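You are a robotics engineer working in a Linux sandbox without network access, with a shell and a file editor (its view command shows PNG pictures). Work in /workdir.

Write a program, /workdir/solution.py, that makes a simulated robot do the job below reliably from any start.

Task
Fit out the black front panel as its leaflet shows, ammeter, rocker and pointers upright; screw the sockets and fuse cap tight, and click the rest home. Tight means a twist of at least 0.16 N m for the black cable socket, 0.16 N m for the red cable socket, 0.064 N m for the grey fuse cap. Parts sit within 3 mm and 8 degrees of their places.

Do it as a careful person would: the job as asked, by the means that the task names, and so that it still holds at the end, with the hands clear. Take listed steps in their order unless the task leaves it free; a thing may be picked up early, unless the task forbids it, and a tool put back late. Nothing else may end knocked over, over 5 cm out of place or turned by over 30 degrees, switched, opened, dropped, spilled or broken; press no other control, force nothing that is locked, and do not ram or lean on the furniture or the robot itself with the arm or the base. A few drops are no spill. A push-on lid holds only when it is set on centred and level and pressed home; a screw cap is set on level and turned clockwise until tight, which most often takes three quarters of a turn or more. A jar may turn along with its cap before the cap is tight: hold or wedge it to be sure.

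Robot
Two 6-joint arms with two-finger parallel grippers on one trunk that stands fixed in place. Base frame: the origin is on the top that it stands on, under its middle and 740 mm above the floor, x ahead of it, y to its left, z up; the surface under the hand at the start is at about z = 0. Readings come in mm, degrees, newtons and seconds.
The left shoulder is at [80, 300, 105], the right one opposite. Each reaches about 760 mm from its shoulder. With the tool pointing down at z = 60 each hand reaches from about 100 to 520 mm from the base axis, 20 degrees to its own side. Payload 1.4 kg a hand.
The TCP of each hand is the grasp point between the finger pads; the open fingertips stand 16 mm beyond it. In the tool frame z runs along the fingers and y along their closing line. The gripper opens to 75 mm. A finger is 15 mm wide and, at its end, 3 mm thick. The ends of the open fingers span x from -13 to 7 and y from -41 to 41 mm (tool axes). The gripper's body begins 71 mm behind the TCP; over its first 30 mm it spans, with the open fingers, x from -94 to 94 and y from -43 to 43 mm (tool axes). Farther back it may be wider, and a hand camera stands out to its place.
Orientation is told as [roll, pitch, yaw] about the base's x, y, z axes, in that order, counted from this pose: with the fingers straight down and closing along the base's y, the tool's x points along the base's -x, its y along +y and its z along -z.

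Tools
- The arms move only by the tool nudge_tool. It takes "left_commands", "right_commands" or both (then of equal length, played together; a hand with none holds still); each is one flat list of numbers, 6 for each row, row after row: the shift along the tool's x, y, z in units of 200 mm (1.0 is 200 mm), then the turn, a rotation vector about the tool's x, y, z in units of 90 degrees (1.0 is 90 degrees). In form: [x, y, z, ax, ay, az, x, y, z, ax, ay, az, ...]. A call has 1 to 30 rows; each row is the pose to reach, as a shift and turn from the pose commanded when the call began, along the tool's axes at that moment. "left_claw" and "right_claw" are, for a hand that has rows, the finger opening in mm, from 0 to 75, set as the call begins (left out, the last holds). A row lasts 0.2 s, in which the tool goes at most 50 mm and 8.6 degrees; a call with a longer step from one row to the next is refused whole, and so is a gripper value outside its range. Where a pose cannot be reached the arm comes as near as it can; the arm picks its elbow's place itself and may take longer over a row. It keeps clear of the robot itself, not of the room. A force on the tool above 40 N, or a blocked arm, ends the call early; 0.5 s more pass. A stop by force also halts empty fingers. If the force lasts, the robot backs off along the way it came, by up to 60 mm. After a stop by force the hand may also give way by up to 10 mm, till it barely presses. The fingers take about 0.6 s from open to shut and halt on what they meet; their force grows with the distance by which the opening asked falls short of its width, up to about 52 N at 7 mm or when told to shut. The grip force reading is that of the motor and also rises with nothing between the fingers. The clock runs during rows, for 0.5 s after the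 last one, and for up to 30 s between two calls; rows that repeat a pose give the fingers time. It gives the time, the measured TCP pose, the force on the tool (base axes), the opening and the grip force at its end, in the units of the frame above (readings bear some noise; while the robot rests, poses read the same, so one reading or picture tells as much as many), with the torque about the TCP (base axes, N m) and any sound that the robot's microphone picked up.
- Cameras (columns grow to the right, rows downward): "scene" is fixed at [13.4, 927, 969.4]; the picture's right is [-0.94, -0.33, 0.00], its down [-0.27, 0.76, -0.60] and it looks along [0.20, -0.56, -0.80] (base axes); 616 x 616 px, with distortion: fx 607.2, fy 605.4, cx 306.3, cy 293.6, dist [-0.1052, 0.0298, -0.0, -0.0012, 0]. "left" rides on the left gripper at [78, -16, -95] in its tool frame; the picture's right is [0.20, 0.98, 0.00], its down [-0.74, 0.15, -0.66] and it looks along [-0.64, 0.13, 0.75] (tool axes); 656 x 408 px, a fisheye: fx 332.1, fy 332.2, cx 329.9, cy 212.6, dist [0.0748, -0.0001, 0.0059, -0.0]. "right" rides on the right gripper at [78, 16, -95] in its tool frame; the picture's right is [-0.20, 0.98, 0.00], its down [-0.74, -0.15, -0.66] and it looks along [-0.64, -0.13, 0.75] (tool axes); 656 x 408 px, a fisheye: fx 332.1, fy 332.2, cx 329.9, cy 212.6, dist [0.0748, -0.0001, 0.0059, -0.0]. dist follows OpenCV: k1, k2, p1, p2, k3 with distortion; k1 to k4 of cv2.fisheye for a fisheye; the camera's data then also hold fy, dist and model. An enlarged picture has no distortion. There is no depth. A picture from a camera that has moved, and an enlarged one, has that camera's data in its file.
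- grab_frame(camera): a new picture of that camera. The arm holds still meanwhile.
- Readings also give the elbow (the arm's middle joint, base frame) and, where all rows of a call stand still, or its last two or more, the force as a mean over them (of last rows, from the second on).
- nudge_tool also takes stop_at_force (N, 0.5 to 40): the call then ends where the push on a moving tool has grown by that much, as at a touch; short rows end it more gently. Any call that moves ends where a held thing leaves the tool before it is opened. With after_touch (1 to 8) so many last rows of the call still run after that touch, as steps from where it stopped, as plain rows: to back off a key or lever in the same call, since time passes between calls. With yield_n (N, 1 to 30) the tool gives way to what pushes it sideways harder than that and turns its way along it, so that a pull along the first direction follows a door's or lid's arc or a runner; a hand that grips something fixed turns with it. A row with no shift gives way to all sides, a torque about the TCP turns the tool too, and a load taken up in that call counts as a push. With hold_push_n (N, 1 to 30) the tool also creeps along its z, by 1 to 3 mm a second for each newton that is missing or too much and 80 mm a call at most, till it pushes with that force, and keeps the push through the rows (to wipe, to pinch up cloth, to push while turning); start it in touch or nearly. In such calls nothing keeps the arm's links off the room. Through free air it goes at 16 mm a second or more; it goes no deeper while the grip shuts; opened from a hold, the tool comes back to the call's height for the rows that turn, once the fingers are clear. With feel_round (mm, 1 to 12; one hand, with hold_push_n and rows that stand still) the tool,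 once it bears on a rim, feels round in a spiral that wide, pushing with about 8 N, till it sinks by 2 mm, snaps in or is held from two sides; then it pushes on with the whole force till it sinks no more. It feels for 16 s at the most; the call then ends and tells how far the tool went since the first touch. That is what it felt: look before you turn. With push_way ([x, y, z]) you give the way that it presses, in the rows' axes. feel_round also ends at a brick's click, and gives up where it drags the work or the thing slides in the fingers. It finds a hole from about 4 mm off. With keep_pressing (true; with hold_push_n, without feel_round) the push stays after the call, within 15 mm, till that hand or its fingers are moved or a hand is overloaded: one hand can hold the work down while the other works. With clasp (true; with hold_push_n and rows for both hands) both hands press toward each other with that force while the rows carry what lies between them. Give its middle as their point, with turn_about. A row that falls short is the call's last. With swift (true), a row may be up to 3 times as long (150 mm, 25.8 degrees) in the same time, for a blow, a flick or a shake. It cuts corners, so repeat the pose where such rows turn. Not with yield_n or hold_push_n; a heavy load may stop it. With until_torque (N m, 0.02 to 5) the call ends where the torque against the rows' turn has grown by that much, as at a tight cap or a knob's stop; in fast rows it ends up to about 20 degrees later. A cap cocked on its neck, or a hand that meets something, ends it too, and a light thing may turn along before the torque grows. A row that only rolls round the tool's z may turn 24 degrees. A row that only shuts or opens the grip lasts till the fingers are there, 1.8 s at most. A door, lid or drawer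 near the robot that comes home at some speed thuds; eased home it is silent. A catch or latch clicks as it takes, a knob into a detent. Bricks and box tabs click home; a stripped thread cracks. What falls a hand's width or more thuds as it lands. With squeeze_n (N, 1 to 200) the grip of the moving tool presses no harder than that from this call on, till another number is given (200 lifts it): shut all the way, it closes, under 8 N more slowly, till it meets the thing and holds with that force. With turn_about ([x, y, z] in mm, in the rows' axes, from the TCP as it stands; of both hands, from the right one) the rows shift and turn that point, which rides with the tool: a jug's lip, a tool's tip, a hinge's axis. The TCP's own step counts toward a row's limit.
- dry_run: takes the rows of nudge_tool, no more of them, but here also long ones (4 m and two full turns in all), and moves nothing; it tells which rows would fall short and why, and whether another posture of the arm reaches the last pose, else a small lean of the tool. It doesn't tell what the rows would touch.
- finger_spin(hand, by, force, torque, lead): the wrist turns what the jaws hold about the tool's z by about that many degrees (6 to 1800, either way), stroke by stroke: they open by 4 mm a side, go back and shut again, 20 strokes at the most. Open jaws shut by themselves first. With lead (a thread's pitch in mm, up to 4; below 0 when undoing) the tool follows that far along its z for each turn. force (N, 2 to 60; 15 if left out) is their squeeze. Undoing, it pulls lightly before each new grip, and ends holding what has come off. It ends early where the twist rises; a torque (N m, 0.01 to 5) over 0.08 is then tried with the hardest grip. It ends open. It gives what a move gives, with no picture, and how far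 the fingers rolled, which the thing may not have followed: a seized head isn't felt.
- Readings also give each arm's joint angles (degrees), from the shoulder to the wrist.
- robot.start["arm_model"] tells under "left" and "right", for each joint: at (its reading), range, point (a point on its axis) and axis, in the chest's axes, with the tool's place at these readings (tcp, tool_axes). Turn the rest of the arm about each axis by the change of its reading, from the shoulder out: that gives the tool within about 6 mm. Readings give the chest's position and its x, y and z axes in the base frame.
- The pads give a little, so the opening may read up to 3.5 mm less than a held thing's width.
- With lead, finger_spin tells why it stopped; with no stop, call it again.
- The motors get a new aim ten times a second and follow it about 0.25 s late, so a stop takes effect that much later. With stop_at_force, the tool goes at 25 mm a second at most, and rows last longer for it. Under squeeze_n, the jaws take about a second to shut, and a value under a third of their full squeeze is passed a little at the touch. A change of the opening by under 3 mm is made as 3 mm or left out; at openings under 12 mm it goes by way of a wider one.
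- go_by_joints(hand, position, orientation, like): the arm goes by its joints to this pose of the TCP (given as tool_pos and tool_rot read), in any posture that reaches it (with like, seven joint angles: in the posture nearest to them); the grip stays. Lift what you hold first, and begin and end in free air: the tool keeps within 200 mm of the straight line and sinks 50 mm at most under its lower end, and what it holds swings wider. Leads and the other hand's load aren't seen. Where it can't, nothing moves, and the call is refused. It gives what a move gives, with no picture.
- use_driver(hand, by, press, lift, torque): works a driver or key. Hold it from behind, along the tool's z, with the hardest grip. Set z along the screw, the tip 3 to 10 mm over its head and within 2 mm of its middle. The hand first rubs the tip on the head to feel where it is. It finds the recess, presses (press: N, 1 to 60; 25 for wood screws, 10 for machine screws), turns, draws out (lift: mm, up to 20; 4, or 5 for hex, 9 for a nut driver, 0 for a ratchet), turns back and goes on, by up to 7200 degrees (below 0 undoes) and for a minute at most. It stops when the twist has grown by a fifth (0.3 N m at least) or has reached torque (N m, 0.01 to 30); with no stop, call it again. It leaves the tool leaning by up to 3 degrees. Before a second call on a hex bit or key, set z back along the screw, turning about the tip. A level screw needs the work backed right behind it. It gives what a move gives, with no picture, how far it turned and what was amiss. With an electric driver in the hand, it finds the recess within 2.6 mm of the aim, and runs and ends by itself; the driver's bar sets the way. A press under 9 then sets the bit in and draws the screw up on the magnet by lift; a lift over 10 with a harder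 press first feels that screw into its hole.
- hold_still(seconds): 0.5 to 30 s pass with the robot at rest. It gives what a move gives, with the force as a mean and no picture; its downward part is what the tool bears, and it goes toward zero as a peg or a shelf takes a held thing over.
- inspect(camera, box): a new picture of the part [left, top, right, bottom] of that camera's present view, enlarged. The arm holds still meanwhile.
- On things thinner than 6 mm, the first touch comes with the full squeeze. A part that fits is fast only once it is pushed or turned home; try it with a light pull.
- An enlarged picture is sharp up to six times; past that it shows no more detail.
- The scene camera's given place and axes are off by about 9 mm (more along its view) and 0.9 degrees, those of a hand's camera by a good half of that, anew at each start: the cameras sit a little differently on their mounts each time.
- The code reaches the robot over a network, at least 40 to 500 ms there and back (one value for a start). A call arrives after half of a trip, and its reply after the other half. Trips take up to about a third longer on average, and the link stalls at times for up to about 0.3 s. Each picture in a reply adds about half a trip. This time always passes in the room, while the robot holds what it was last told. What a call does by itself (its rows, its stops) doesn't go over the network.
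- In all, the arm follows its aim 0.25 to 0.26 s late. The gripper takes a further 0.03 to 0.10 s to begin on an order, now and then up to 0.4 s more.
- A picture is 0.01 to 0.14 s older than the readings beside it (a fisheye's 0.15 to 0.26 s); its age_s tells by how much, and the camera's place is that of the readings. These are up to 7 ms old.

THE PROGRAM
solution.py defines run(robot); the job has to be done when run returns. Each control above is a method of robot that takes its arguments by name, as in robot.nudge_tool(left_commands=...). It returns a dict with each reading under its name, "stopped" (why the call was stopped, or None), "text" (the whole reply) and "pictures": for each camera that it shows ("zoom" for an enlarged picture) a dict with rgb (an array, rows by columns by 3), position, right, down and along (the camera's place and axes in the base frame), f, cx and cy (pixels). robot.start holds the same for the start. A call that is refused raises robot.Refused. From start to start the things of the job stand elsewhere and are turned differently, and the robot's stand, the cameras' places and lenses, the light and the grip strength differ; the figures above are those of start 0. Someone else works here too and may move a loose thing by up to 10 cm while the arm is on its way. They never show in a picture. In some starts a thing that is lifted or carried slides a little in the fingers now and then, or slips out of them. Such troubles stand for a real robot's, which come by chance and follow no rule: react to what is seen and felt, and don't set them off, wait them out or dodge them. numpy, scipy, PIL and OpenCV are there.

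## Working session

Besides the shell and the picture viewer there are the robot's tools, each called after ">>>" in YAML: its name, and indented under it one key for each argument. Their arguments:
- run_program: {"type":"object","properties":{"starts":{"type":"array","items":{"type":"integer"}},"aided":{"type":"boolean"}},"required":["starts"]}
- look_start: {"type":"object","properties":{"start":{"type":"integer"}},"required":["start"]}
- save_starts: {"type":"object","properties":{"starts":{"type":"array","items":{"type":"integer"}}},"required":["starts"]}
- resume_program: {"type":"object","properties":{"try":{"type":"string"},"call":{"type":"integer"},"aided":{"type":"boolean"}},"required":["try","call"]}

Start 0 reads:
clock: 0.0
left_tool_pos: [396.7, 296.6, 117.2]
left_tool_rot: [-0.3, 0.9, 0.1]
left_ft_force: [0.4, -0.8, 0.3]
left_torque: [-0.03, -0.01, -0.02]
left_width: 75.1
left_grip_force: 0.1
left_joint angles: [0.3, 25.2, 0.0, 75.6, 80.0, 89.7, 0.4]
left_elbow: [192.0, 299.0, 344.1]
right_tool_pos: [397.6, -296.9, 121.8]
right_tool_rot: [0.2, 1.2, 0.0]
right_ft_force: [-0.1, 1.2, -0.2]
right_torque: [-0.05, 0.01, 0.0]
right_width: 75.1
right_grip_force: 0.1
right_joint angles: [0.4, 25.9, 0.0, 73.7, 81.6, 89.8, 0.4]
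right_elbow: [194.9, -299.0, 343.0]
chest position: [-0.1, -0.1, 105.1]
chest axes: [[1.0, 0.0, 0.0], [0.0, 1.0, 0.0], [0.0, 0.0, 1.0]]
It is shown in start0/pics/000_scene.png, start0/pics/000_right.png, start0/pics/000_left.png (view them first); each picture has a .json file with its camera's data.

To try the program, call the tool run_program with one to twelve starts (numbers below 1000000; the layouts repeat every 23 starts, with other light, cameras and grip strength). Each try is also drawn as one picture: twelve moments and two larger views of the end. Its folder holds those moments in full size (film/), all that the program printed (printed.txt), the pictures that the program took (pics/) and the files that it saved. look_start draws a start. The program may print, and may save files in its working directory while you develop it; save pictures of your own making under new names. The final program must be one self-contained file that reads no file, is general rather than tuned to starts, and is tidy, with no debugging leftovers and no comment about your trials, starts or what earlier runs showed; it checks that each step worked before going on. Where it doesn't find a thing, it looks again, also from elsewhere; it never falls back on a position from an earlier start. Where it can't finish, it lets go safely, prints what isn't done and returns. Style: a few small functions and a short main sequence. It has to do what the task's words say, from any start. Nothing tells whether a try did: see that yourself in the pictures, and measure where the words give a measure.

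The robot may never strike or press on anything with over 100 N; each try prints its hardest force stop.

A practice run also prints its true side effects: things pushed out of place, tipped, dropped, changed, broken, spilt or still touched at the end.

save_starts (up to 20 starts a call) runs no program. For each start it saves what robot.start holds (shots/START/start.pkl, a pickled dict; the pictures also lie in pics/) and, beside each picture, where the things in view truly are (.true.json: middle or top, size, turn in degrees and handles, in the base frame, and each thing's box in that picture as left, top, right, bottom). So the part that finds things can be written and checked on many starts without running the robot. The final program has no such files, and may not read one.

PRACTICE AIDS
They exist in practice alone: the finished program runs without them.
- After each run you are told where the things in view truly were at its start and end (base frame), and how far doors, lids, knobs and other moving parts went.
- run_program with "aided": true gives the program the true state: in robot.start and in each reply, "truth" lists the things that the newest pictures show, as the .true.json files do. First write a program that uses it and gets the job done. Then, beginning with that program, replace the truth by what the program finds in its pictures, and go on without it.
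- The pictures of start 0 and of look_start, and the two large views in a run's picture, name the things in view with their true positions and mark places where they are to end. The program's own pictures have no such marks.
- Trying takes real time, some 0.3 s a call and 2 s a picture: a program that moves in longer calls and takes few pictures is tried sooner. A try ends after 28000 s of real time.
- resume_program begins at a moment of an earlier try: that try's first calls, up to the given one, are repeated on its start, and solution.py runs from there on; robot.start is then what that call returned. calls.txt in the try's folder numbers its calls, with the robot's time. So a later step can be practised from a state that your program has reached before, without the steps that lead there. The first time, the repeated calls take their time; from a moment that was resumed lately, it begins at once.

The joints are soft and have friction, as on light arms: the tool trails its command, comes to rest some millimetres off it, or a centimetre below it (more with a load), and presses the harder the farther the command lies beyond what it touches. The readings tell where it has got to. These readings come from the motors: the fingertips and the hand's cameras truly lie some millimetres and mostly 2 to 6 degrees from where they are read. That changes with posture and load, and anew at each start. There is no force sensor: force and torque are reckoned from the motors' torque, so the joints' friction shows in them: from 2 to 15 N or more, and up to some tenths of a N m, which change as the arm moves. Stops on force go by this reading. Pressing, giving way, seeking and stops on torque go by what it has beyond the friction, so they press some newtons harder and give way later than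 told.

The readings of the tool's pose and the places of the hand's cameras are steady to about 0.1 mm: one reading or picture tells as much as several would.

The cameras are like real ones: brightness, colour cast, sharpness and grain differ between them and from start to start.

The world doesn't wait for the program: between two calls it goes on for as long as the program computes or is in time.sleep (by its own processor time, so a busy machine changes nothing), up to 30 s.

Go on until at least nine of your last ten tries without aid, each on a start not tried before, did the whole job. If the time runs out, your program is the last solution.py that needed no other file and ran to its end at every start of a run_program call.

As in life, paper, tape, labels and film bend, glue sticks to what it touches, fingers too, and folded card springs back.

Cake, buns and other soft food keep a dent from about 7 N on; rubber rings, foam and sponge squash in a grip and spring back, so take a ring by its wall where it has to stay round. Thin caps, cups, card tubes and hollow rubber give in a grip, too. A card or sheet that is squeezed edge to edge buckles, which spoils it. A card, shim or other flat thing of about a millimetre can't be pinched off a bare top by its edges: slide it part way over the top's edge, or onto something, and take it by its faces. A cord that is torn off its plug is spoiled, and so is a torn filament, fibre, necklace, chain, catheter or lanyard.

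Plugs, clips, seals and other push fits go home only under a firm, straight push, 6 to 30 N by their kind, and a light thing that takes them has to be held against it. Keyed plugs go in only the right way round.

```bash
cd /workdir; ls -laR . | head -50; cat start0/pics/*.json; nproc; free -g; python3 -V; pip list 2>/dev/null
```

```text
.:
total 16
drwxr-xr-x  4 agent agent 4096 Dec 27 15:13 .
drwxr-xr-x 22 root  root  4096 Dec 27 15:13 ..
drwxr-xr-x  2 agent agent 4096 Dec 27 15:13 pics
drwxr-xr-x  3 agent agent 4096 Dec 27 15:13 start0

./pics:
total 8
drwxr-xr-x 2 agent agent 4096 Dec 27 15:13 .
drwxr-xr-x 4 agent agent 4096 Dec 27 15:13 ..

./start0:
total 12
drwxr-xr-x 3 agent agent 4096 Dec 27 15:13 .
drwxr-xr-x 4 agent agent 4096 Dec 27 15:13 ..
drwxr-xr-x 2 agent agent 4096 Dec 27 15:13 pics

./start0/pics:
total 1344
drwxr-xr-x 2 agent agent   4096 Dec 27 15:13 .
drwxr-xr-x 3 agent agent   4096 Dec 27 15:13 ..
-rw-r--r-- 1 agent agent    268 Jan  1  1970 000_left.json
-rw-r--r-- 1 agent agent 368989 Jan  1  1970 000_left.png
-rw-r--r-- 1 agent agent    271 Jan  1  1970 000_right.json
-rw-r--r-- 1 agent agent 336957 Jan  1  1970 000_right.png
-rw-r--r-- 1 agent agent    272 Jan  1  1970 000_scene.json
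-rw-r--r-- 1 agent agent 642762 Jan  1  1970 000_scene.png
{"position": [320.4, 280.5, 213.9], "right": [-0.2034, 0.9791, -0.0024], "down": [0.7477, 0.157, 0.6452], "along": [0.6321, 0.1294, -0.764], "f": 332.1, "cx": 329.9, "cy": 212.6, "fy": 332.2, "dist": [0.0748, -0.0001, 0.0059, -0.0], "model": "fisheye", "age_s": 0.209}{"position": [322.0, -281.4, 219.1], "right": [0.2029, 0.9792, -0.0012], "down": [0.752, -0.1551, 0.6406], "along": [0.6271, -0.1308, -0.7678], "f": 332.1, "cx": 329.9, "cy": 212.6, "fy": 332.2, "dist": [0.0748, -0.0001, 0.0059, -0.0], "model": "fisheye", "age_s": 0.216}{"position": [13.4, 927.0, 969.4], "right": [-0.9435, -0.3312, 0.0], "down": [-0.2657, 0.7568, -0.5973], "along": [0.1978, -0.5635, -0.8021], "f": 607.2, "cx": 306.3, "cy": 293.6, "fy": 605.4, "dist": [-0.1052, 0.0298, -0.0, -0.0012, 0], "model": "radial", "age_s": 0.091}2
               total        used        free      shared  buff/cache   available
Mem:               3           0           3           0           0           3
Swap:              0           0           0
Python 3.13.15
```

View /workdir/start0/pics/000_scene.png

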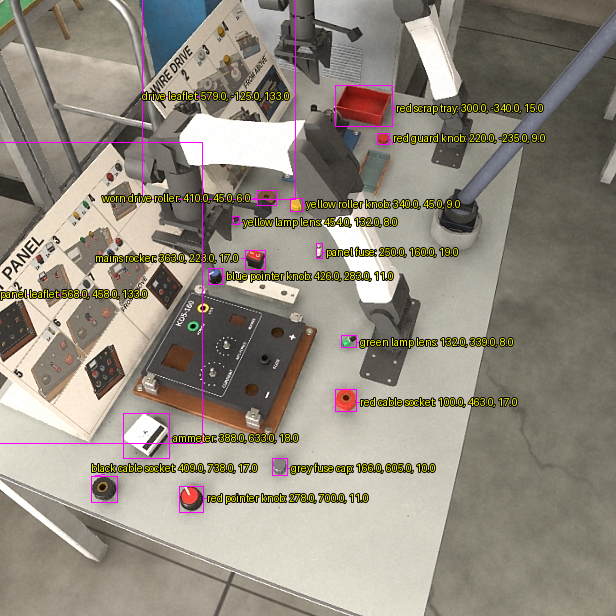

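View /workdir/start0/pics/000_right.png

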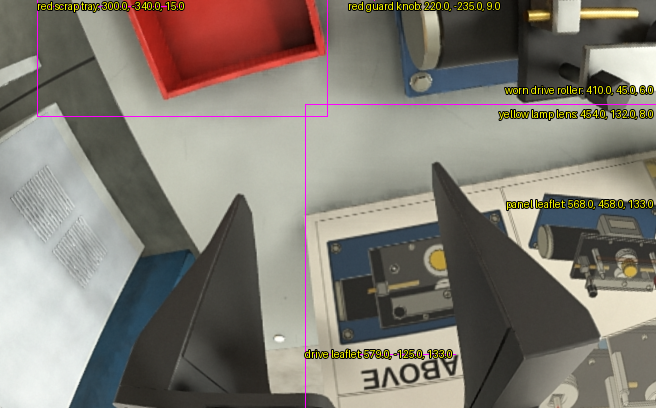

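View /workdir/start0/pics/000_left.png

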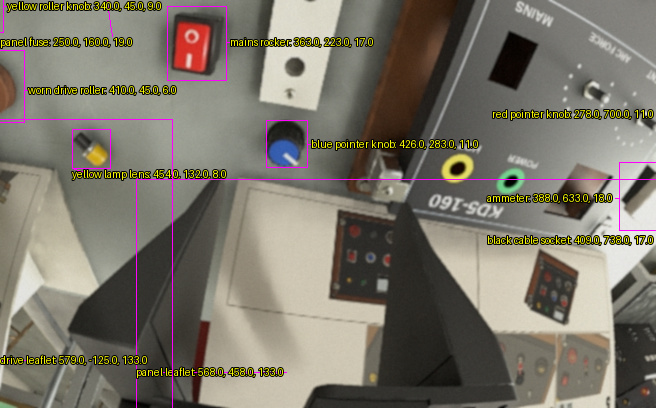

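>>> save_starts:
  starts: [0,1,2,3,4,5,6,7,8,9,10,11,12,13,14,15,16,17,18,19]

```text
shots/0: start.pkl, pics/000_scene.true.json, pics/000_right.true.json, pics/000_left.true.json
shots/1: start.pkl, pics/000_scene.true.json, pics/000_right.true.json, pics/000_left.true.json
shots/2: start.pkl, pics/000_scene.true.json, pics/000_right.true.json, pics/000_left.true.json
shots/3: start.pkl, pics/000_scene.true.json, pics/000_right.true.json, pics/000_left.true.json
shots/4: start.pkl, pics/000_scene.true.json, pics/000_right.true.json, pics/000_left.true.json
shots/5: start.pkl, pics/000_scene.true.json, pics/000_right.true.json, pics/000_left.true.json
shots/6: start.pkl, pics/000_scene.true.json, pics/000_right.true.json, pics/000_left.true.json
shots/7: start.pkl, pics/000_scene.true.json, pics/000_right.true.json, pics/000_left.true.json
shots/8: start.pkl, pics/000_scene.true.json, pics/000_right.true.json, pics/000_left.true.json
shots/9: start.pkl, pics/000_scene.true.json, pics/000_right.true.json, pics/000_left.true.json
shots/10: start.pkl, pics/000_scene.true.json, pics/000_right.true.json, pics/000_left.true.json
shots/11: start.pkl, pics/000_scene.true.json, pics/000_right.true.json, pics/000_left.true.json
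shots/12: start.pkl, pics/000_scene.true.json, pics/000_right.true.json, pics/000_left.true.json
shots/13: start.pkl, pics/000_scene.true.json, pics/000_right.true.json, pics/000_left.true.json
shots/14: start.pkl, pics/000_scene.true.json, pics/000_right.true.json, pics/000_left.true.json
shots/15: start.pkl, pics/000_scene.true.json, pics/000_right.true.json, pics/000_left.true.json
shots/16: start.pkl, pics/000_scene.true.json, pics/000_right.true.json, pics/000_left.true.json
shots/17: start.pkl, pics/000_scene.true.json, pics/000_right.true.json, pics/000_left.true.json
shots/18: start.pkl, pics/000_scene.true.json, pics/000_right.true.json, pics/000_left.true.json
shots/19: start.pkl, pics/000_scene.true.json, pics/000_right.true.json, pics/000_left.true.json
```

>>> look_start:
  start: 1

```text
clock: 0.0
left_tool_pos: [398.8, 297.1, 113.8]
left_tool_rot: [-0.1, 0.4, 0.1]
left_ft_force: [0.6, -0.9, 0.2]
left_torque: [0.02, 0.0, -0.01]
left_width: 75.0
left_grip_force: 0.0
left_joint angles: [0.4, 25.2, 0.0, 76.3, 78.9, 89.9, 0.5]
left_elbow: [192.9, 298.9, 343.8]
right_tool_pos: [396.7, -297.3, 123.5]
right_tool_rot: [0.2, 1.1, 0.3]
right_ft_force: [-0.3, 0.3, 0.3]
right_torque: [0.03, 0.01, 0.0]
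right_width: 75.0
right_grip_force: 0.0
right_joint angles: [0.4, 25.6, 0.0, 73.7, 81.9, 89.8, 0.1]
right_elbow: [194.1, -298.9, 343.0]
chest position: [-0.1, -0.1, 105.1]
chest axes: [[1.0, 0.0, 0.0], [0.0, 1.0, 0.0], [0.0, 0.0, 1.0]]
pictures: runs/002_start1/pics/000_scene.png, runs/002_start1/pics/000_right.png, runs/002_start1/pics/000_left.png
```

```bash
cd /workdir; ls -R shots/0 runs; cat shots/0/pics/000_scene.true.json; echo; python3 -c "
import pickle
s=pickle.load(open('shots/0/start.pkl','rb'))
for k,v in s.items():
    if k!='pictures': print(k,':',v)
for k,v in s['pictures'].items(): print(k,{a:(b if a!='rgb' else b.shape) for a,b in v.items()})
"
```

```text
runs:
002_start1

runs/002_start1:
pics

runs/002_start1/pics:
000_left.json
000_left.png
000_right.json
000_right.png
000_scene.json
000_scene.png

shots/0:
pics
start.pkl

shots/0/pics:
000_left.json
000_left.png
000_left.true.json
000_right.json
000_right.png
000_right.true.json
000_scene.json
000_scene.png
000_scene.true.json
{"time_s": 0.0, "things": [{"name": "panel fuse", "centre": [250.0, 160.0, 19.0], "size": [10.0, 10.0, 38.0], "yaw": 104.0, "tilt": 0, "foot_top_z": [0.0, 38.0], "box": [316, 243, 322, 258]}, {"name": "ammeter", "centre": [388.0, 633.0, 18.0], "size": [52.0, 52.0, 35.0], "yaw": -103.0, "tilt": 0, "foot_top_z": [0.0, 35.0], "box": [123, 413, 169, 458]}, {"name": "mains rocker", "centre": [363.0, 223.0, 17.0], "size": [24.0, 32.0, 34.0], "yaw": -92.0, "tilt": 0, "foot_top_z": [0.0, 34.0], "box": [245, 250, 265, 269]}, {"name": "green lamp lens", "centre": [132.0, 339.0, 8.0], "size": [16.0, 16.0, 30.0], "yaw": 52.0, "tilt": 95, "foot_top_z": [-1.0, 17.0], "box": [341, 335, 356, 347]}, {"name": "yellow lamp lens", "centre": [454.0, 132.0, 8.0], "size": [16.0, 16.0, 30.0], "yaw":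 40.0, "tilt": 95, "foot_top_z": [-1.0, 17.0], "box": [232, 216, 239, 224]}, {"name": "black cable socket", "centre": [409.0, 738.0, 17.0], "size": [36.0, 36.0, 33.0], "yaw": -79.0, "tilt": 0, "foot_top_z": [0.0, 33.0], "box": [91, 476, 117, 502]}, {"name": "red cable socket", "centre": [100.0, 463.0, 17.0], "size": [36.0, 36.0, 33.0], "yaw": 90.0, "tilt": 0, "foot_top_z": [0.0, 33.0], "box": [335, 389, 356, 411]}, {"name": "grey fuse cap", "centre": [166.0, 605.0, 10.0], "size": [22.0, 22.0, 20.0], "yaw": -132.0, "tilt": 0, "foot_top_z": [0.0, 21.0], "box": [272, 458, 287, 475]}, {"name": "red pointer knob", "centre": [278.0, 700.0, 11.0], "size": [36.0, 36.0, 21.0], "yaw": -130.0, "tilt": 0, "foot_top_z": [0.0, 21.0], "box": [179, 486, 203, 512]}, {"name": "blue pointer knob", "centre": [426.0, 283.0, 11.0], "size": [28.0, 28.0, 21.0], "yaw": -34.0, "tilt": 0, "foot_top_z": [0.0, 21.0], "box": [208, 268, 222, 284]}, {"name": "red scrap tray", "centre": [300.0, -340.0, 15.0], "size": [100.0, 120.0, 30.0], "yaw": -90.0, "tilt": 0, "foot_top_z": [0.0, 30.0], "box": [335, 85, 392, 126]}, {"name": "red guard knob", "centre": [220.0, -235.0, 9.0], "size": [27.0, 27.0, 17.0], "yaw": 180.0, "tilt": 0, "foot_top_z": [0.0, 17.0], "box": [377, 133, 389, 144]}, {"name": "panel leaflet", "centre": [568.0, 458.0, 133.0], "size": [420.0, 193.0, 265.0], "yaw": -93.0, "tilt": 0, "foot_top_z": [0.0, 265.0], "box": [-26, 142, 202, 443]}, {"name": "drive leaflet", "centre": [579.0, -125.0, 133.0], "size": [420.0, 193.0, 265.0], "yaw": -90.0, "tilt": 0, "foot_top_z": [0.0, 265.0], "box": [142, -11, 295, 199]}, {"name": "worn drive roller", "centre": [410.0, 45.0, 6.0], "size": [40.0, 40.0, 12.0], "yaw": -90.0, "tilt": 0, "foot_top_z": [0.0, 12.0], "box": [257, 190, 276, 205]}, {"name": "yellow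 roller knob", "centre": [340.0, 45.0, 9.0], "size": [27.0, 27.0, 17.0], "yaw": 180.0, "tilt": 0, "foot_top_z": [0.0, 17.0], "box": [290, 198, 302, 211]}]}
stopped : None
text : clock: 0.0
left_tool_pos: [396.7, 296.6, 117.2]
left_tool_rot: [-0.3, 0.9, 0.1]
left_ft_force: [0.4, -0.8, 0.3]
left_torque: [-0.03, -0.01, -0.02]
left_width: 75.1
left_grip_force: 0.1
left_joint angles: [0.3, 25.2, 0.0, 75.6, 80.0, 89.7, 0.4]
left_elbow: [192.0, 299.0, 344.1]
right_tool_pos: [397.6, -296.9, 121.8]
right_tool_rot: [0.2, 1.2, 0.0]
right_ft_force: [-0.1, 1.2, -0.2]
right_torque: [-0.05, 0.01, 0.0]
right_width: 75.1
right_grip_force: 0.1
right_joint angles: [0.4, 25.9, 0.0, 73.7, 81.6, 89.8, 0.4]
right_elbow: [194.9, -299.0, 343.0]
chest position: [-0.1, -0.1, 105.1]
chest axes: [[1.0, 0.0, 0.0], [0.0, 1.0, 0.0], [0.0, 0.0, 1.0]]
clock : 0.0
left_tool_pos : [396.7, 296.6, 117.2]
left_tool_rot : [-0.3, 0.9, 0.1]
left_ft_force : [0.4, -0.8, 0.3]
left_torque : [-0.03, -0.01, -0.02]
left_width : 75.1
left_grip_force : 0.1
left_joint angles : [0.3, 25.2, 0.0, 75.6, 80.0, 89.7, 0.4]
left_elbow : [192.0, 299.0, 344.1]
right_tool_pos : [397.6, -296.9, 121.8]
right_tool_rot : [0.2, 1.2, 0.0]
right_ft_force : [-0.1, 1.2, -0.2]
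right_torque : [-0.05, 0.01, 0.0]
right_width : 75.1
right_grip_force : 0.1
right_joint angles : [0.4, 25.9, 0.0, 73.7, 81.6, 89.8, 0.4]
right_elbow : [194.9, -299.0, 343.0]
chest position : [-0.1, -0.1, 105.1]
chest axes : [[1.0, 0.0, 0.0], [0.0, 1.0, 0.0], [0.0, 0.0, 1.0]]
arm_model : {'left': {'at': [0.35, 25.21, 0.0, 75.64, 80.01, 89.69, 0.41], 'range': [[-148.0, 173.0], [-88.0, 118.0], [0.0, 0.0], [2.0, 175.0], [-88.0, 88.0], [2.0, 178.0], [-118.0, 118.0]], 'point': [[60.0, 300.0, -40.9], [80.0, 299.9, 0.0], [80.0, 299.9, 0.0], [192.5, 299.2, 238.9], [444.4, 297.6, 251.7], [482.7, 297.4, 177.1], [442.7, 297.5, 142.4]], 'axis': [[0.0, 0.0, -1.0], [0.0061, 1.0, 0.0], [0.0, 0.0, 0.0], [0.0061, 1.0, 0.0], [0.0061, 1.0, 0.0], [0.9999, -0.0061, -0.0151], [0.0151, 0.0053, 0.9999]], 'slides': [False, False, False, False, False, False, False], 'tcp': [396.7, 296.8, 12.1], 'tool_axes': [[-0.9999, -0.0011, 0.0151], [-0.0011, 1.0, -0.0053], [-0.0151, -0.0053, -0.9999]]}, 'right': {'at': [0.4, 25.86, 0.0, 73.73, 81.63, 89.79, 0.37], 'range': [[-148.0, 173.0], [-88.0, 118.0], [0.0, 0.0], [2.0, 175.0], [-88.0, 88.0], [2.0, 178.0], [-118.0, 118.0]], 'point': [[60.0, -300.0, -40.9], [80.0, -299.8, 0.0], [80.0, -299.8, 0.0], [195.1, -299.0, 237.6], [446.7, -297.3, 256.0], [484.6, -297.1, 181.1], [444.4, -297.2, 146.7]], 'axis': [[0.0, 0.0, 1.0], [-0.0069, 1.0, 0.0], [0.0, 0.0, 0.0], [-0.0069, 1.0, 0.0], [-0.0069, 1.0, 0.0], [-0.9998, -0.0069, 0.0213], [-0.0213, 0.0035, -0.9998]], 'slides': [False, False, False, False, False, False, False], 'tcp': [397.6, -296.8, 16.7], 'tool_axes': [[-0.9998, -0.0004, 0.0213], [-0.0003, 1.0, 0.0035], [-0.0213, 0.0035, -0.9998]]}}
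scene {'position': array([ 13.4, 927. , 969.4]), 'right': array([-0.9435, -0.3312,  0.    ]), 'down': array([-0.2657,  0.7568, -0.5973]), 'along': array([ 0.1978, -0.5635, -0.8021]), 'f': 607.2, 'cx': 306.3, 'cy': 293.6, 'fy': 605.4, 'dist': array([-0.1052,  0.0298, -0.    , -0.0012,  0.    ]), 'model': 'radial', 'age_s': 0.091, 'rgb': (616, 616, 3)}
right {'position': array([ 322. , -281.4,  219.1]), 'right': array([ 0.2029,  0.9792, -0.0012]), 'down': array([ 0.752 , -0.1551,  0.6406]), 'along': array([ 0.6271, -0.1308, -0.7678]), 'f': 332.1, 'cx': 329.9, 'cy': 212.6, 'fy': 332.2, 'dist': array([ 0.0748, -0.0001,  0.0059, -0.    ]), 'model': 'fisheye', 'age_s': 0.216, 'rgb': (408, 656, 3)}
left {'position': array([320.4, 280.5, 213.9]), 'right': array([-0.2034,  0.9791, -0.0024]), 'down': array([0.7477, 0.157 , 0.6452]), 'along': array([ 0.6321,  0.1294, -0.764 ]), 'f': 332.1, 'cx': 329.9, 'cy': 212.6, 'fy': 332.2, 'dist': array([ 0.0748, -0.0001,  0.0059, -0.    ]), 'model': 'fisheye', 'age_s': 0.209, 'rgb': (408, 656, 3)}
```

>>> save_starts:
  starts: [20,21,22,23,24,25,26,27,28,29,30,31,32,33,34,35,36,37,38,39]

```text
shots/20: start.pkl, pics/000_scene.true.json, pics/000_right.true.json, pics/000_left.true.json
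shots/21: start.pkl, pics/000_scene.true.json, pics/000_right.true.json, pics/000_left.true.json
shots/22: start.pkl, pics/000_scene.true.json, pics/000_right.true.json, pics/000_left.true.json
shots/23: start.pkl, pics/000_scene.true.json, pics/000_right.true.json, pics/000_left.true.json
shots/24: start.pkl, pics/000_scene.true.json, pics/000_right.true.json, pics/000_left.true.json
shots/25: start.pkl, pics/000_scene.true.json, pics/000_right.true.json, pics/000_left.true.json
shots/26: start.pkl, pics/000_scene.true.json, pics/000_right.true.json, pics/000_left.true.json
shots/27: start.pkl, pics/000_scene.true.json, pics/000_right.true.json, pics/000_left.true.json
shots/28: start.pkl, pics/000_scene.true.json, pics/000_right.true.json, pics/000_left.true.json
shots/29: start.pkl, pics/000_scene.true.json, pics/000_right.true.json, pics/000_left.true.json
shots/30: start.pkl, pics/000_scene.true.json, pics/000_right.true.json, pics/000_left.true.json
shots/31: start.pkl, pics/000_scene.true.json, pics/000_right.true.json, pics/000_left.true.json
shots/32: start.pkl, pics/000_scene.true.json, pics/000_right.true.json, pics/000_left.true.json
shots/33: start.pkl, pics/000_scene.true.json, pics/000_right.true.json, pics/000_left.true.json
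shots/34: start.pkl, pics/000_scene.true.json, pics/000_right.true.json, pics/000_left.true.json
shots/35: start.pkl, pics/000_scene.true.json, pics/000_right.true.json, pics/000_left.true.json
shots/36: start.pkl, pics/000_scene.true.json, pics/000_right.true.json, pics/000_left.true.json
shots/37: start.pkl, pics/000_scene.true.json, pics/000_right.true.json, pics/000_left.true.json
shots/38: start.pkl, pics/000_scene.true.json, pics/000_right.true.json, pics/000_left.true.json
shots/39: start.pkl, pics/000_scene.true.json, pics/000_right.true.json, pics/000_left.true.json
```

View /workdir/runs/002_start1/pics/000_scene.png

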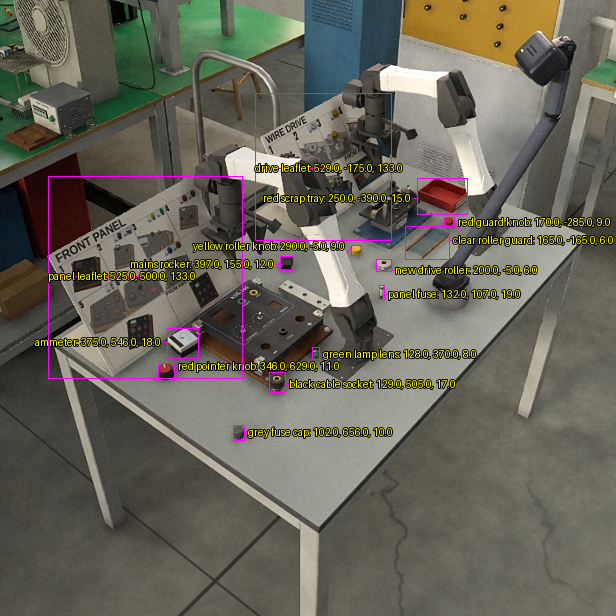

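```bash
cd /workdir; mkdir -p tmp; cat > tmp/mont.py <<'E'
import pickle,numpy as np,cv2,json
for k in range(0,24,6):
    ims=[]
    for s in range(k,k+6):
        im=cv2.imread(f'shots/{s}/pics/000_scene.png'); im=cv2.resize(im,(616,616)) if im.shape[:2]!=(616,616) else im
        cv2.putText(im,str(s),(10,30),0,1,(0,0,255),2)
        ims.append(im)
    cv2.imwrite(f'tmp/m{k}.png',np.vstack([np.hstack(ims[:3]),np.hstack(ims[3:])]))
for s in range(40):
    st=pickle.load(open(f'shots/{s}/start.pkl','rb'))
    p=st['pictures']['scene']
    print(s,p['position'],p['along'],p['f'],p['rgb'].shape,st['pictures']['left']['f'],st['pictures']['left']['rgb'].shape, st['left_tool_pos'])
E
python3 tmp/mont.py
python3 - <<'E'
import json,collections
D=collections.defaultdict(dict)
for s in range(40):
    for c in ['scene','left','right']:
        for t in json.load(open(f'/workdir/shots/{s}/pics/000_{c}.true.json'))['things']:
            D[t['name']][s]=t
for n in D:
    print(n, len(D[n]), list(D[n].values())[0]['size'])
for n in ['panel leaflet','ammeter','mains rocker']:
    print(n)
    for s,t in D[n].items(): print('  ',s,t['centre'],t['yaw'],t['tilt'],t['size'])
E
```

```text
0 [ 13.4 927.  969.4] [ 0.1978 -0.5635 -0.8021] 607.2 (616, 616, 3) 332.1 (408, 656, 3) [396.7, 296.6, 117.2]
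1 [-633.8 1368.8 1207.2] [ 0.482  -0.602  -0.6366] 766.0 (616, 616, 3) 332.1 (408, 656, 3) [398.8, 297.1, 113.8]
2 [-124.2 -479.   861.5] [ 0.3443  0.7205 -0.6019] 729.2 (616, 616, 3) 332.1 (408, 656, 3) [189.0, 627.4, 117.1]
3 [ -97.6 1227.4  843.8] [ 0.309  -0.7356 -0.6029] 766.0 (616, 616, 3) 332.1 (408, 656, 3) [396.7, 296.4, 128.4]
4 [-238.9  814.4 1207.9] [ 0.4166 -0.4033 -0.8148] 766.0 (616, 616, 3) 332.1 (408, 656, 3) [188.3, 628.2, 117.3]
5 [-173.9  825.6  660.7] [ 0.482  -0.6182 -0.6209] 539.6 (616, 616, 3) 332.1 (408, 656, 3) [396.5, 296.7, 123.0]
6 [ -73.1 -364.   926.4] [ 0.3682  0.6147 -0.6976] 766.0 (616, 616, 3) 332.1 (408, 656, 3) [188.5, 627.5, 112.8]
7 [-154.3 -281.   928.5] [ 0.4105  0.5767 -0.7063] 766.0 (616, 616, 3) 332.1 (408, 656, 3) [86.0, 640.9, 129.0]
8 [  64.  -422.6  843.9] [ 0.3189  0.6309 -0.7073] 705.2 (616, 616, 3) 332.1 (408, 656, 3) [182.6, 531.6, 118.3]
9 [-200.2 1349.4  638.1] [ 0.3876 -0.8026 -0.4536] 766.0 (616, 616, 3) 332.1 (408, 656, 3) [395.3, 296.5, 117.2]
10 [-269.1   97.4 1385.4] [ 0.3418  0.0102 -0.9397] 766.0 (616, 616, 3) 332.1 (408, 656, 3) [396.5, 297.0, 118.5]
11 [-150.5  799.7  875.5] [ 0.4865 -0.4505 -0.7486] 642.1 (616, 616, 3) 332.1 (408, 656, 3) [398.0, 296.5, 117.3]
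12 [-139.5 -738.1 1019.2] [ 0.3746  0.6614 -0.6498] 766.0 (616, 616, 3) 332.1 (408, 656, 3) [188.8, 627.6, 118.2]
13 [ -43.2 -316.1  992.6] [ 0.2511  0.6147 -0.7477] 766.0 (616, 616, 3) 332.1 (408, 656, 3) [188.5, 627.5, 102.4]
14 [-318.9 -374.9 1294.1] [ 0.4535  0.4385 -0.7759] 766.0 (616, 616, 3) 332.1 (408, 656, 3) [187.8, 627.9, 116.1]
15 [ -97.7 -451.8  822.8] [ 0.352   0.6309 -0.6914] 766.0 (616, 616, 3) 332.1 (408, 656, 3) [398.6, 297.0, 110.6]
16 [-261.3 -466.9  791.3] [ 0.3915  0.7471 -0.5372] 766.0 (616, 616, 3) 332.1 (408, 656, 3) [189.1, 627.2, 108.6]
17 [-117.  -486.9  795.6] [ 0.3437  0.7483 -0.5674] 754.9 (616, 616, 3) 332.1 (408, 656, 3) [188.8, 627.9, 116.3]
18 [ -47.6 -506.4  819.2] [ 0.3759  0.6406 -0.6696] 638.1 (616, 616, 3) 332.1 (408, 656, 3) [160.1, 540.9, 125.3]
19 [-187.3 -772.   992.3] [ 0.3335  0.7093 -0.6211] 739.8 (616, 616, 3) 332.1 (408, 656, 3) [188.3, 628.2, 116.8]
20 [-272.5  761.1  819.6] [ 0.5325 -0.4849 -0.6938] 564.5 (616, 616, 3) 332.1 (408, 656, 3) [396.6, 296.3, 117.2]
21 [-218.4 -529.3 1258.6] [ 0.2767  0.5361 -0.7975] 766.0 (616, 616, 3) 332.1 (408, 656, 3) [189.3, 627.5, 116.5]
22 [ -14.3 -380.1  944.1] [ 0.286   0.6713 -0.6837] 716.1 (616, 616, 3) 332.1 (408, 656, 3) [188.9, 627.1, 116.2]
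23 [ -94.2 1032.1  826.8] [ 0.2984 -0.6165 -0.7286] 589.4 (616, 616, 3) 332.1 (408, 656, 3) [396.6, 296.9, 117.2]
24 [-898.2 1222.4 1124.3] [ 0.6263 -0.5108 -0.5889] 766.0 (616, 616, 3) 332.1 (408, 656, 3) [398.6, 297.1, 113.7]
25 [ -20.9 -337.2 1020.3] [ 0.2611  0.6076 -0.7501] 714.4 (616, 616, 3) 332.1 (408, 656, 3) [189.2, 627.6, 117.1]
26 [-150.9  942.5  528.5] [ 0.5089 -0.7279 -0.4596] 556.7 (616, 616, 3) 332.1 (408, 656, 3) [396.8, 296.7, 128.4]
27 [-133.2 -334.8  893. ] [ 0.453   0.5642 -0.6903] 766.0 (616, 616, 3) 332.1 (408, 656, 3) [188.3, 628.0, 117.2]
28 [-680.4 1223.7 1082.9] [ 0.5734 -0.5833 -0.5753] 766.0 (616, 616, 3) 332.1 (408, 656, 3) [397.0, 296.8, 123.2]
29 [ -60.1 -405.8  899.1] [ 0.3502  0.6552 -0.6693] 766.0 (616, 616, 3) 332.1 (408, 656, 3) [188.5, 627.3, 112.7]
30 [-324.8 -391.1 1219.8] [ 0.3938  0.5421 -0.7424] 766.0 (616, 616, 3) 332.1 (408, 656, 3) [85.8, 640.4, 128.7]
31 [ -476.2 -1574.8  1212.4] [ 0.3794  0.791  -0.4799] 766.0 (616, 616, 3) 332.1 (408, 656, 3) [182.6, 531.6, 118.2]
32 [-47.7 972.5 686.4] [ 0.338  -0.6278 -0.7012] 565.3 (616, 616, 3) 332.1 (408, 656, 3) [395.3, 296.4, 117.4]
33 [-725.7 1125.5 1162.7] [ 0.5665 -0.5439 -0.6191] 766.0 (616, 616, 3) 332.1 (408, 656, 3) [396.8, 296.7, 118.6]
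34 [-158.2  878.1  791. ] [ 0.496  -0.5376 -0.6819] 617.1 (616, 616, 3) 332.1 (408, 656, 3) [398.1, 296.5, 117.5]
35 [  10.9 -365.1  931.2] [ 0.324   0.6128 -0.7208] 766.0 (616, 616, 3) 332.1 (408, 656, 3) [188.8, 627.7, 118.1]
36 [-115.3 -594.2  679.1] [ 0.4149  0.7475 -0.5187] 557.1 (616, 616, 3) 332.1 (408, 656, 3) [188.7, 627.6, 102.7]
37 [ -91.9 -337.2  984.7] [ 0.3758  0.5636 -0.7356] 766.0 (616, 616, 3) 332.1 (408, 656, 3) [187.7, 627.9, 116.3]
38 [-105.6 -338.   908.9] [ 0.3718  0.503  -0.7802] 766.0 (616, 616, 3) 332.1 (408, 656, 3) [398.8, 296.9, 110.5]
39 [-219.2 -426.7  862.5] [ 0.4112  0.6867 -0.5995] 766.0 (616, 616, 3) 332.1 (408, 656, 3) [188.9, 627.2, 108.4]
panel fuse 39 [10.0, 10.0, 38.0]
ammeter 40 [52.0, 52.0, 35.0]
mains rocker 40 [24.0, 32.0, 34.0]
green lamp lens 40 [16.0, 16.0, 30.0]
yellow lamp lens 40 [16.0, 16.0, 30.0]
black cable socket 40 [36.0, 36.0, 33.0]
red cable socket 38 [36.0, 36.0, 33.0]
grey fuse cap 40 [22.0, 22.0, 20.0]
red pointer knob 40 [36.0, 36.0, 21.0]
blue pointer knob 38 [28.0, 28.0, 21.0]
red scrap tray 37 [100.0, 120.0, 30.0]
red guard knob 38 [27.0, 27.0, 17.0]
panel leaflet 17 [420.0, 193.0, 265.0]
drive leaflet 38 [420.0, 193.0, 265.0]
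worn drive roller 35 [40.0, 40.0, 12.0]
yellow roller knob 40 [27.0, 27.0, 17.0]
clear roller guard 36 [136.0, 54.0, 12.0]
new drive roller 4 [40.0, 40.0, 12.0]
panel leaflet
   0 [568.0, 458.0, 133.0] -93.0 0 [420.0, 193.0, 265.0]
   1 [525.0, 500.0, 133.0] -90.0 0 [420.0, 193.0, 265.0]
   3 [618.0, 372.0, 133.0] -92.0 0 [420.0, 193.0, 265.0]
   5 [620.0, 352.0, 133.0] -90.0 0 [420.0, 193.0, 265.0]
   9 [579.0, 465.0, 133.0] -90.0 0 [420.0, 193.0, 265.0]
   10 [619.0, 348.0, 133.0] -89.0 0 [420.0, 193.0, 265.0]
   11 [629.0, 465.0, 133.0] -90.0 0 [420.0, 193.0, 265.0]
   15 [558.0, 298.0, 133.0] -89.0 0 [420.0, 193.0, 265.0]
   20 [609.0, 374.0, 133.0] -91.0 0 [420.0, 193.0, 265.0]
   23 [568.0, 458.0, 133.0] -93.0 0 [420.0, 193.0, 265.0]
   24 [525.0, 500.0, 133.0] -90.0 0 [420.0, 193.0, 265.0]
   26 [618.0, 372.0, 133.0] -92.0 0 [420.0, 193.0, 265.0]
   28 [620.0, 352.0, 133.0] -90.0 0 [420.0, 193.0, 265.0]
   32 [579.0, 465.0, 133.0] -90.0 0 [420.0, 193.0, 265.0]
   33 [619.0, 348.0, 133.0] -89.0 0 [420.0, 193.0, 265.0]
   34 [629.0, 465.0, 133.0] -90.0 0 [420.0, 193.0, 265.0]
   38 [558.0, 298.0, 133.0] -89.0 0 [420.0, 193.0, 265.0]
ammeter
   0 [388.0, 633.0, 18.0] -103.0 0 [52.0, 52.0, 35.0]
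   1 [375.0, 546.0, 18.0] 172.0 0 [52.0, 52.0, 35.0]
   2 [459.0, 660.0, 18.0] -153.0 0 [52.0, 52.0, 35.0]
   3 [462.0, 580.0, 18.0] -86.0 0 [52.0, 52.0, 35.0]
   4 [391.0, 502.0, 18.0] -99.0 0 [52.0, 52.0, 35.0]
   5 [411.0, 520.0, 18.0] -119.0 0 [52.0, 52.0, 35.0]
   6 [413.0, 582.0, 18.0] -57.0 0 [52.0, 52.0, 35.0]
   7 [433.0, 569.0, 18.0] -131.0 0 [52.0, 52.0, 35.0]
   8 [315.0, 441.0, 18.0] -176.0 0 [52.0, 52.0, 35.0]
   9 [375.0, 604.0, 18.0] 145.0 0 [52.0, 52.0, 35.0]
   10 [437.0, 456.0, 18.0] 142.0 0 [52.0, 52.0, 35.0]
   11 [406.0, 647.0, 18.0] -41.0 0 [52.0, 52.0, 35.0]
   12 [455.0, 608.0, 18.0] -50.0 0 [52.0, 52.0, 35.0]
   13 [356.0, 640.0, 18.0] 57.0 0 [52.0, 52.0, 35.0]
   14 [391.0, 567.0, 18.0] -123.0 0 [52.0, 52.0, 35.0]
   15 [335.0, 408.0, 18.0] -72.0 0 [52.0, 52.0, 35.0]
   16 [361.0, 625.0, 18.0] -19.0 0 [52.0, 52.0, 35.0]
   17 [462.0, 567.0, 18.0] 151.0 0 [52.0, 52.0, 35.0]
   18 [375.0, 547.0, 18.0] -112.0 0 [52.0, 52.0, 35.0]
   19 [383.0, 631.0, 18.0] -96.0 0 [52.0, 52.0, 35.0]
   20 [449.0, 603.0, 18.0] -72.0 0 [52.0, 52.0, 35.0]
   21 [424.0, 453.0, 18.0] -31.0 0 [52.0, 52.0, 35.0]
   22 [441.0, 604.0, 18.0] -152.0 0 [52.0, 52.0, 35.0]
   23 [388.0, 633.0, 18.0] -103.0 0 [52.0, 52.0, 35.0]
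   24 [375.0, 546.0, 18.0] 172.0 0 [52.0, 52.0, 35.0]
   25 [459.0, 660.0, 18.0] -153.0 0 [52.0, 52.0, 35.0]
   26 [462.0, 580.0, 18.0] -86.0 0 [52.0, 52.0, 35.0]
   27 [391.0, 502.0, 18.0] -99.0 0 [52.0, 52.0, 35.0]
   28 [411.0, 520.0, 18.0] -119.0 0 [52.0, 52.0, 35.0]
   29 [413.0, 582.0, 18.0] -57.0 0 [52.0, 52.0, 35.0]
   30 [433.0, 569.0, 18.0] -131.0 0 [52.0, 52.0, 35.0]
   31 [315.0, 441.0, 18.0] -176.0 0 [52.0, 52.0, 35.0]
   32 [375.0, 604.0, 18.0] 145.0 0 [52.0, 52.0, 35.0]
   33 [437.0, 456.0, 18.0] 142.0 0 [52.0, 52.0, 35.0]
   34 [406.0, 647.0, 18.0] -41.0 0 [52.0, 52.0, 35.0]
   35 [455.0, 608.0, 18.0] -50.0 0 [52.0, 52.0, 35.0]
   36 [356.0, 640.0, 18.0] 57.0 0 [52.0, 52.0, 35.0]
   37 [391.0, 567.0, 18.0] -123.0 0 [52.0, 52.0, 35.0]
   38 [335.0, 408.0, 18.0] -72.0 0 [52.0, 52.0, 35.0]
   39 [361.0, 625.0, 18.0] -19.0 0 [52.0, 52.0, 35.0]
mains rocker
   0 [363.0, 223.0, 17.0] -92.0 0 [24.0, 32.0, 34.0]
   1 [397.0, 155.0, 12.0] 123.0 82 [24.0, 32.0, 34.0]
   2 [337.0, 152.0, 12.0] 53.0 82 [24.0, 32.0, 34.0]
   3 [421.0, 135.0, 12.0] -70.0 82 [24.0, 32.0, 34.0]
   4 [425.0, 218.0, 17.0] 105.0 0 [24.0, 32.0, 34.0]
   5 [412.0, 22.0, 12.0] 61.0 82 [24.0, 32.0, 34.0]
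   6 [460.0, 133.0, 12.0] 96.0 82 [24.0, 32.0, 34.0]
   7 [463.0, 222.0, 12.0] 102.0 82 [24.0, 32.0, 34.0]
   8 [380.0, -15.0, 12.0] -166.0 82 [24.0, 32.0, 34.0]
   9 [489.0, 187.0, 12.0] 78.0 82 [24.0, 32.0, 34.0]
   10 [465.0, 89.0, 12.0] 31.0 82 [24.0, 32.0, 34.0]
   11 [521.0, 185.0, 17.0] -88.0 0 [24.0, 32.0, 34.0]
   12 [508.0, 102.0, 12.0] -163.0 82 [24.0, 32.0, 34.0]
   13 [454.0, 259.0, 12.0] 143.0 90 [24.0, 32.0, 34.0]
   14 [423.0, 145.0, 12.0] 165.0 82 [24.0, 32.0, 34.0]
   15 [310.0, -105.0, 12.0] -169.0 82 [24.0, 32.0, 34.0]
   16 [368.0, 228.0, 17.0] -139.0 0 [24.0, 32.0, 34.0]
   17 [444.0, 270.0, 17.0] -91.0 0 [24.0, 32.0, 34.0]
   18 [508.0, 27.0, 12.0] 138.0 82 [24.0, 32.0, 34.0]
   19 [373.0, 142.0, 12.0] 64.0 82 [24.0, 32.0, 34.0]
   20 [523.0, 108.0, 12.0] -154.0 82 [24.0, 32.0, 34.0]
   21 [437.0, 56.0, 12.0] -4.0 82 [24.0, 32.0, 34.0]
   22 [526.0, 123.0, 12.0] -13.0 82 [24.0, 32.0, 34.0]
   23 [363.0, 223.0, 17.0] -92.0 0 [24.0, 32.0, 34.0]
   24 [397.0, 155.0, 12.0] 123.0 82 [24.0, 32.0, 34.0]
   25 [337.0, 152.0, 12.0] 53.0 82 [24.0, 32.0, 34.0]
   26 [421.0, 135.0, 12.0] -70.0 82 [24.0, 32.0, 34.0]
   27 [425.0, 218.0, 17.0] 105.0 0 [24.0, 32.0, 34.0]
   28 [412.0, 22.0, 12.0] 61.0 82 [24.0, 32.0, 34.0]
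   29 [460.0, 133.0, 12.0] 96.0 82 [24.0, 32.0, 34.0]
   30 [463.0, 222.0, 12.0] 102.0 82 [24.0, 32.0, 34.0]
   31 [380.0, -15.0, 12.0] -166.0 82 [24.0, 32.0, 34.0]
   32 [489.0, 187.0, 12.0] 78.0 82 [24.0, 32.0, 34.0]
   33 [465.0, 89.0, 12.0] 31.0 82 [24.0, 32.0, 34.0]
   34 [521.0, 185.0, 17.0] -88.0 0 [24.0, 32.0, 34.0]
   35 [508.0, 102.0, 12.0] -163.0 82 [24.0, 32.0, 34.0]
   36 [454.0, 259.0, 12.0] 143.0 90 [24.0, 32.0, 34.0]
   37 [423.0, 145.0, 12.0] 165.0 82 [24.0, 32.0, 34.0]
   38 [310.0, -105.0, 12.0] -169.0 82 [24.0, 32.0, 34.0]
   39 [368.0, 228.0, 17.0] -139.0 0 [24.0, 32.0, 34.0]
```

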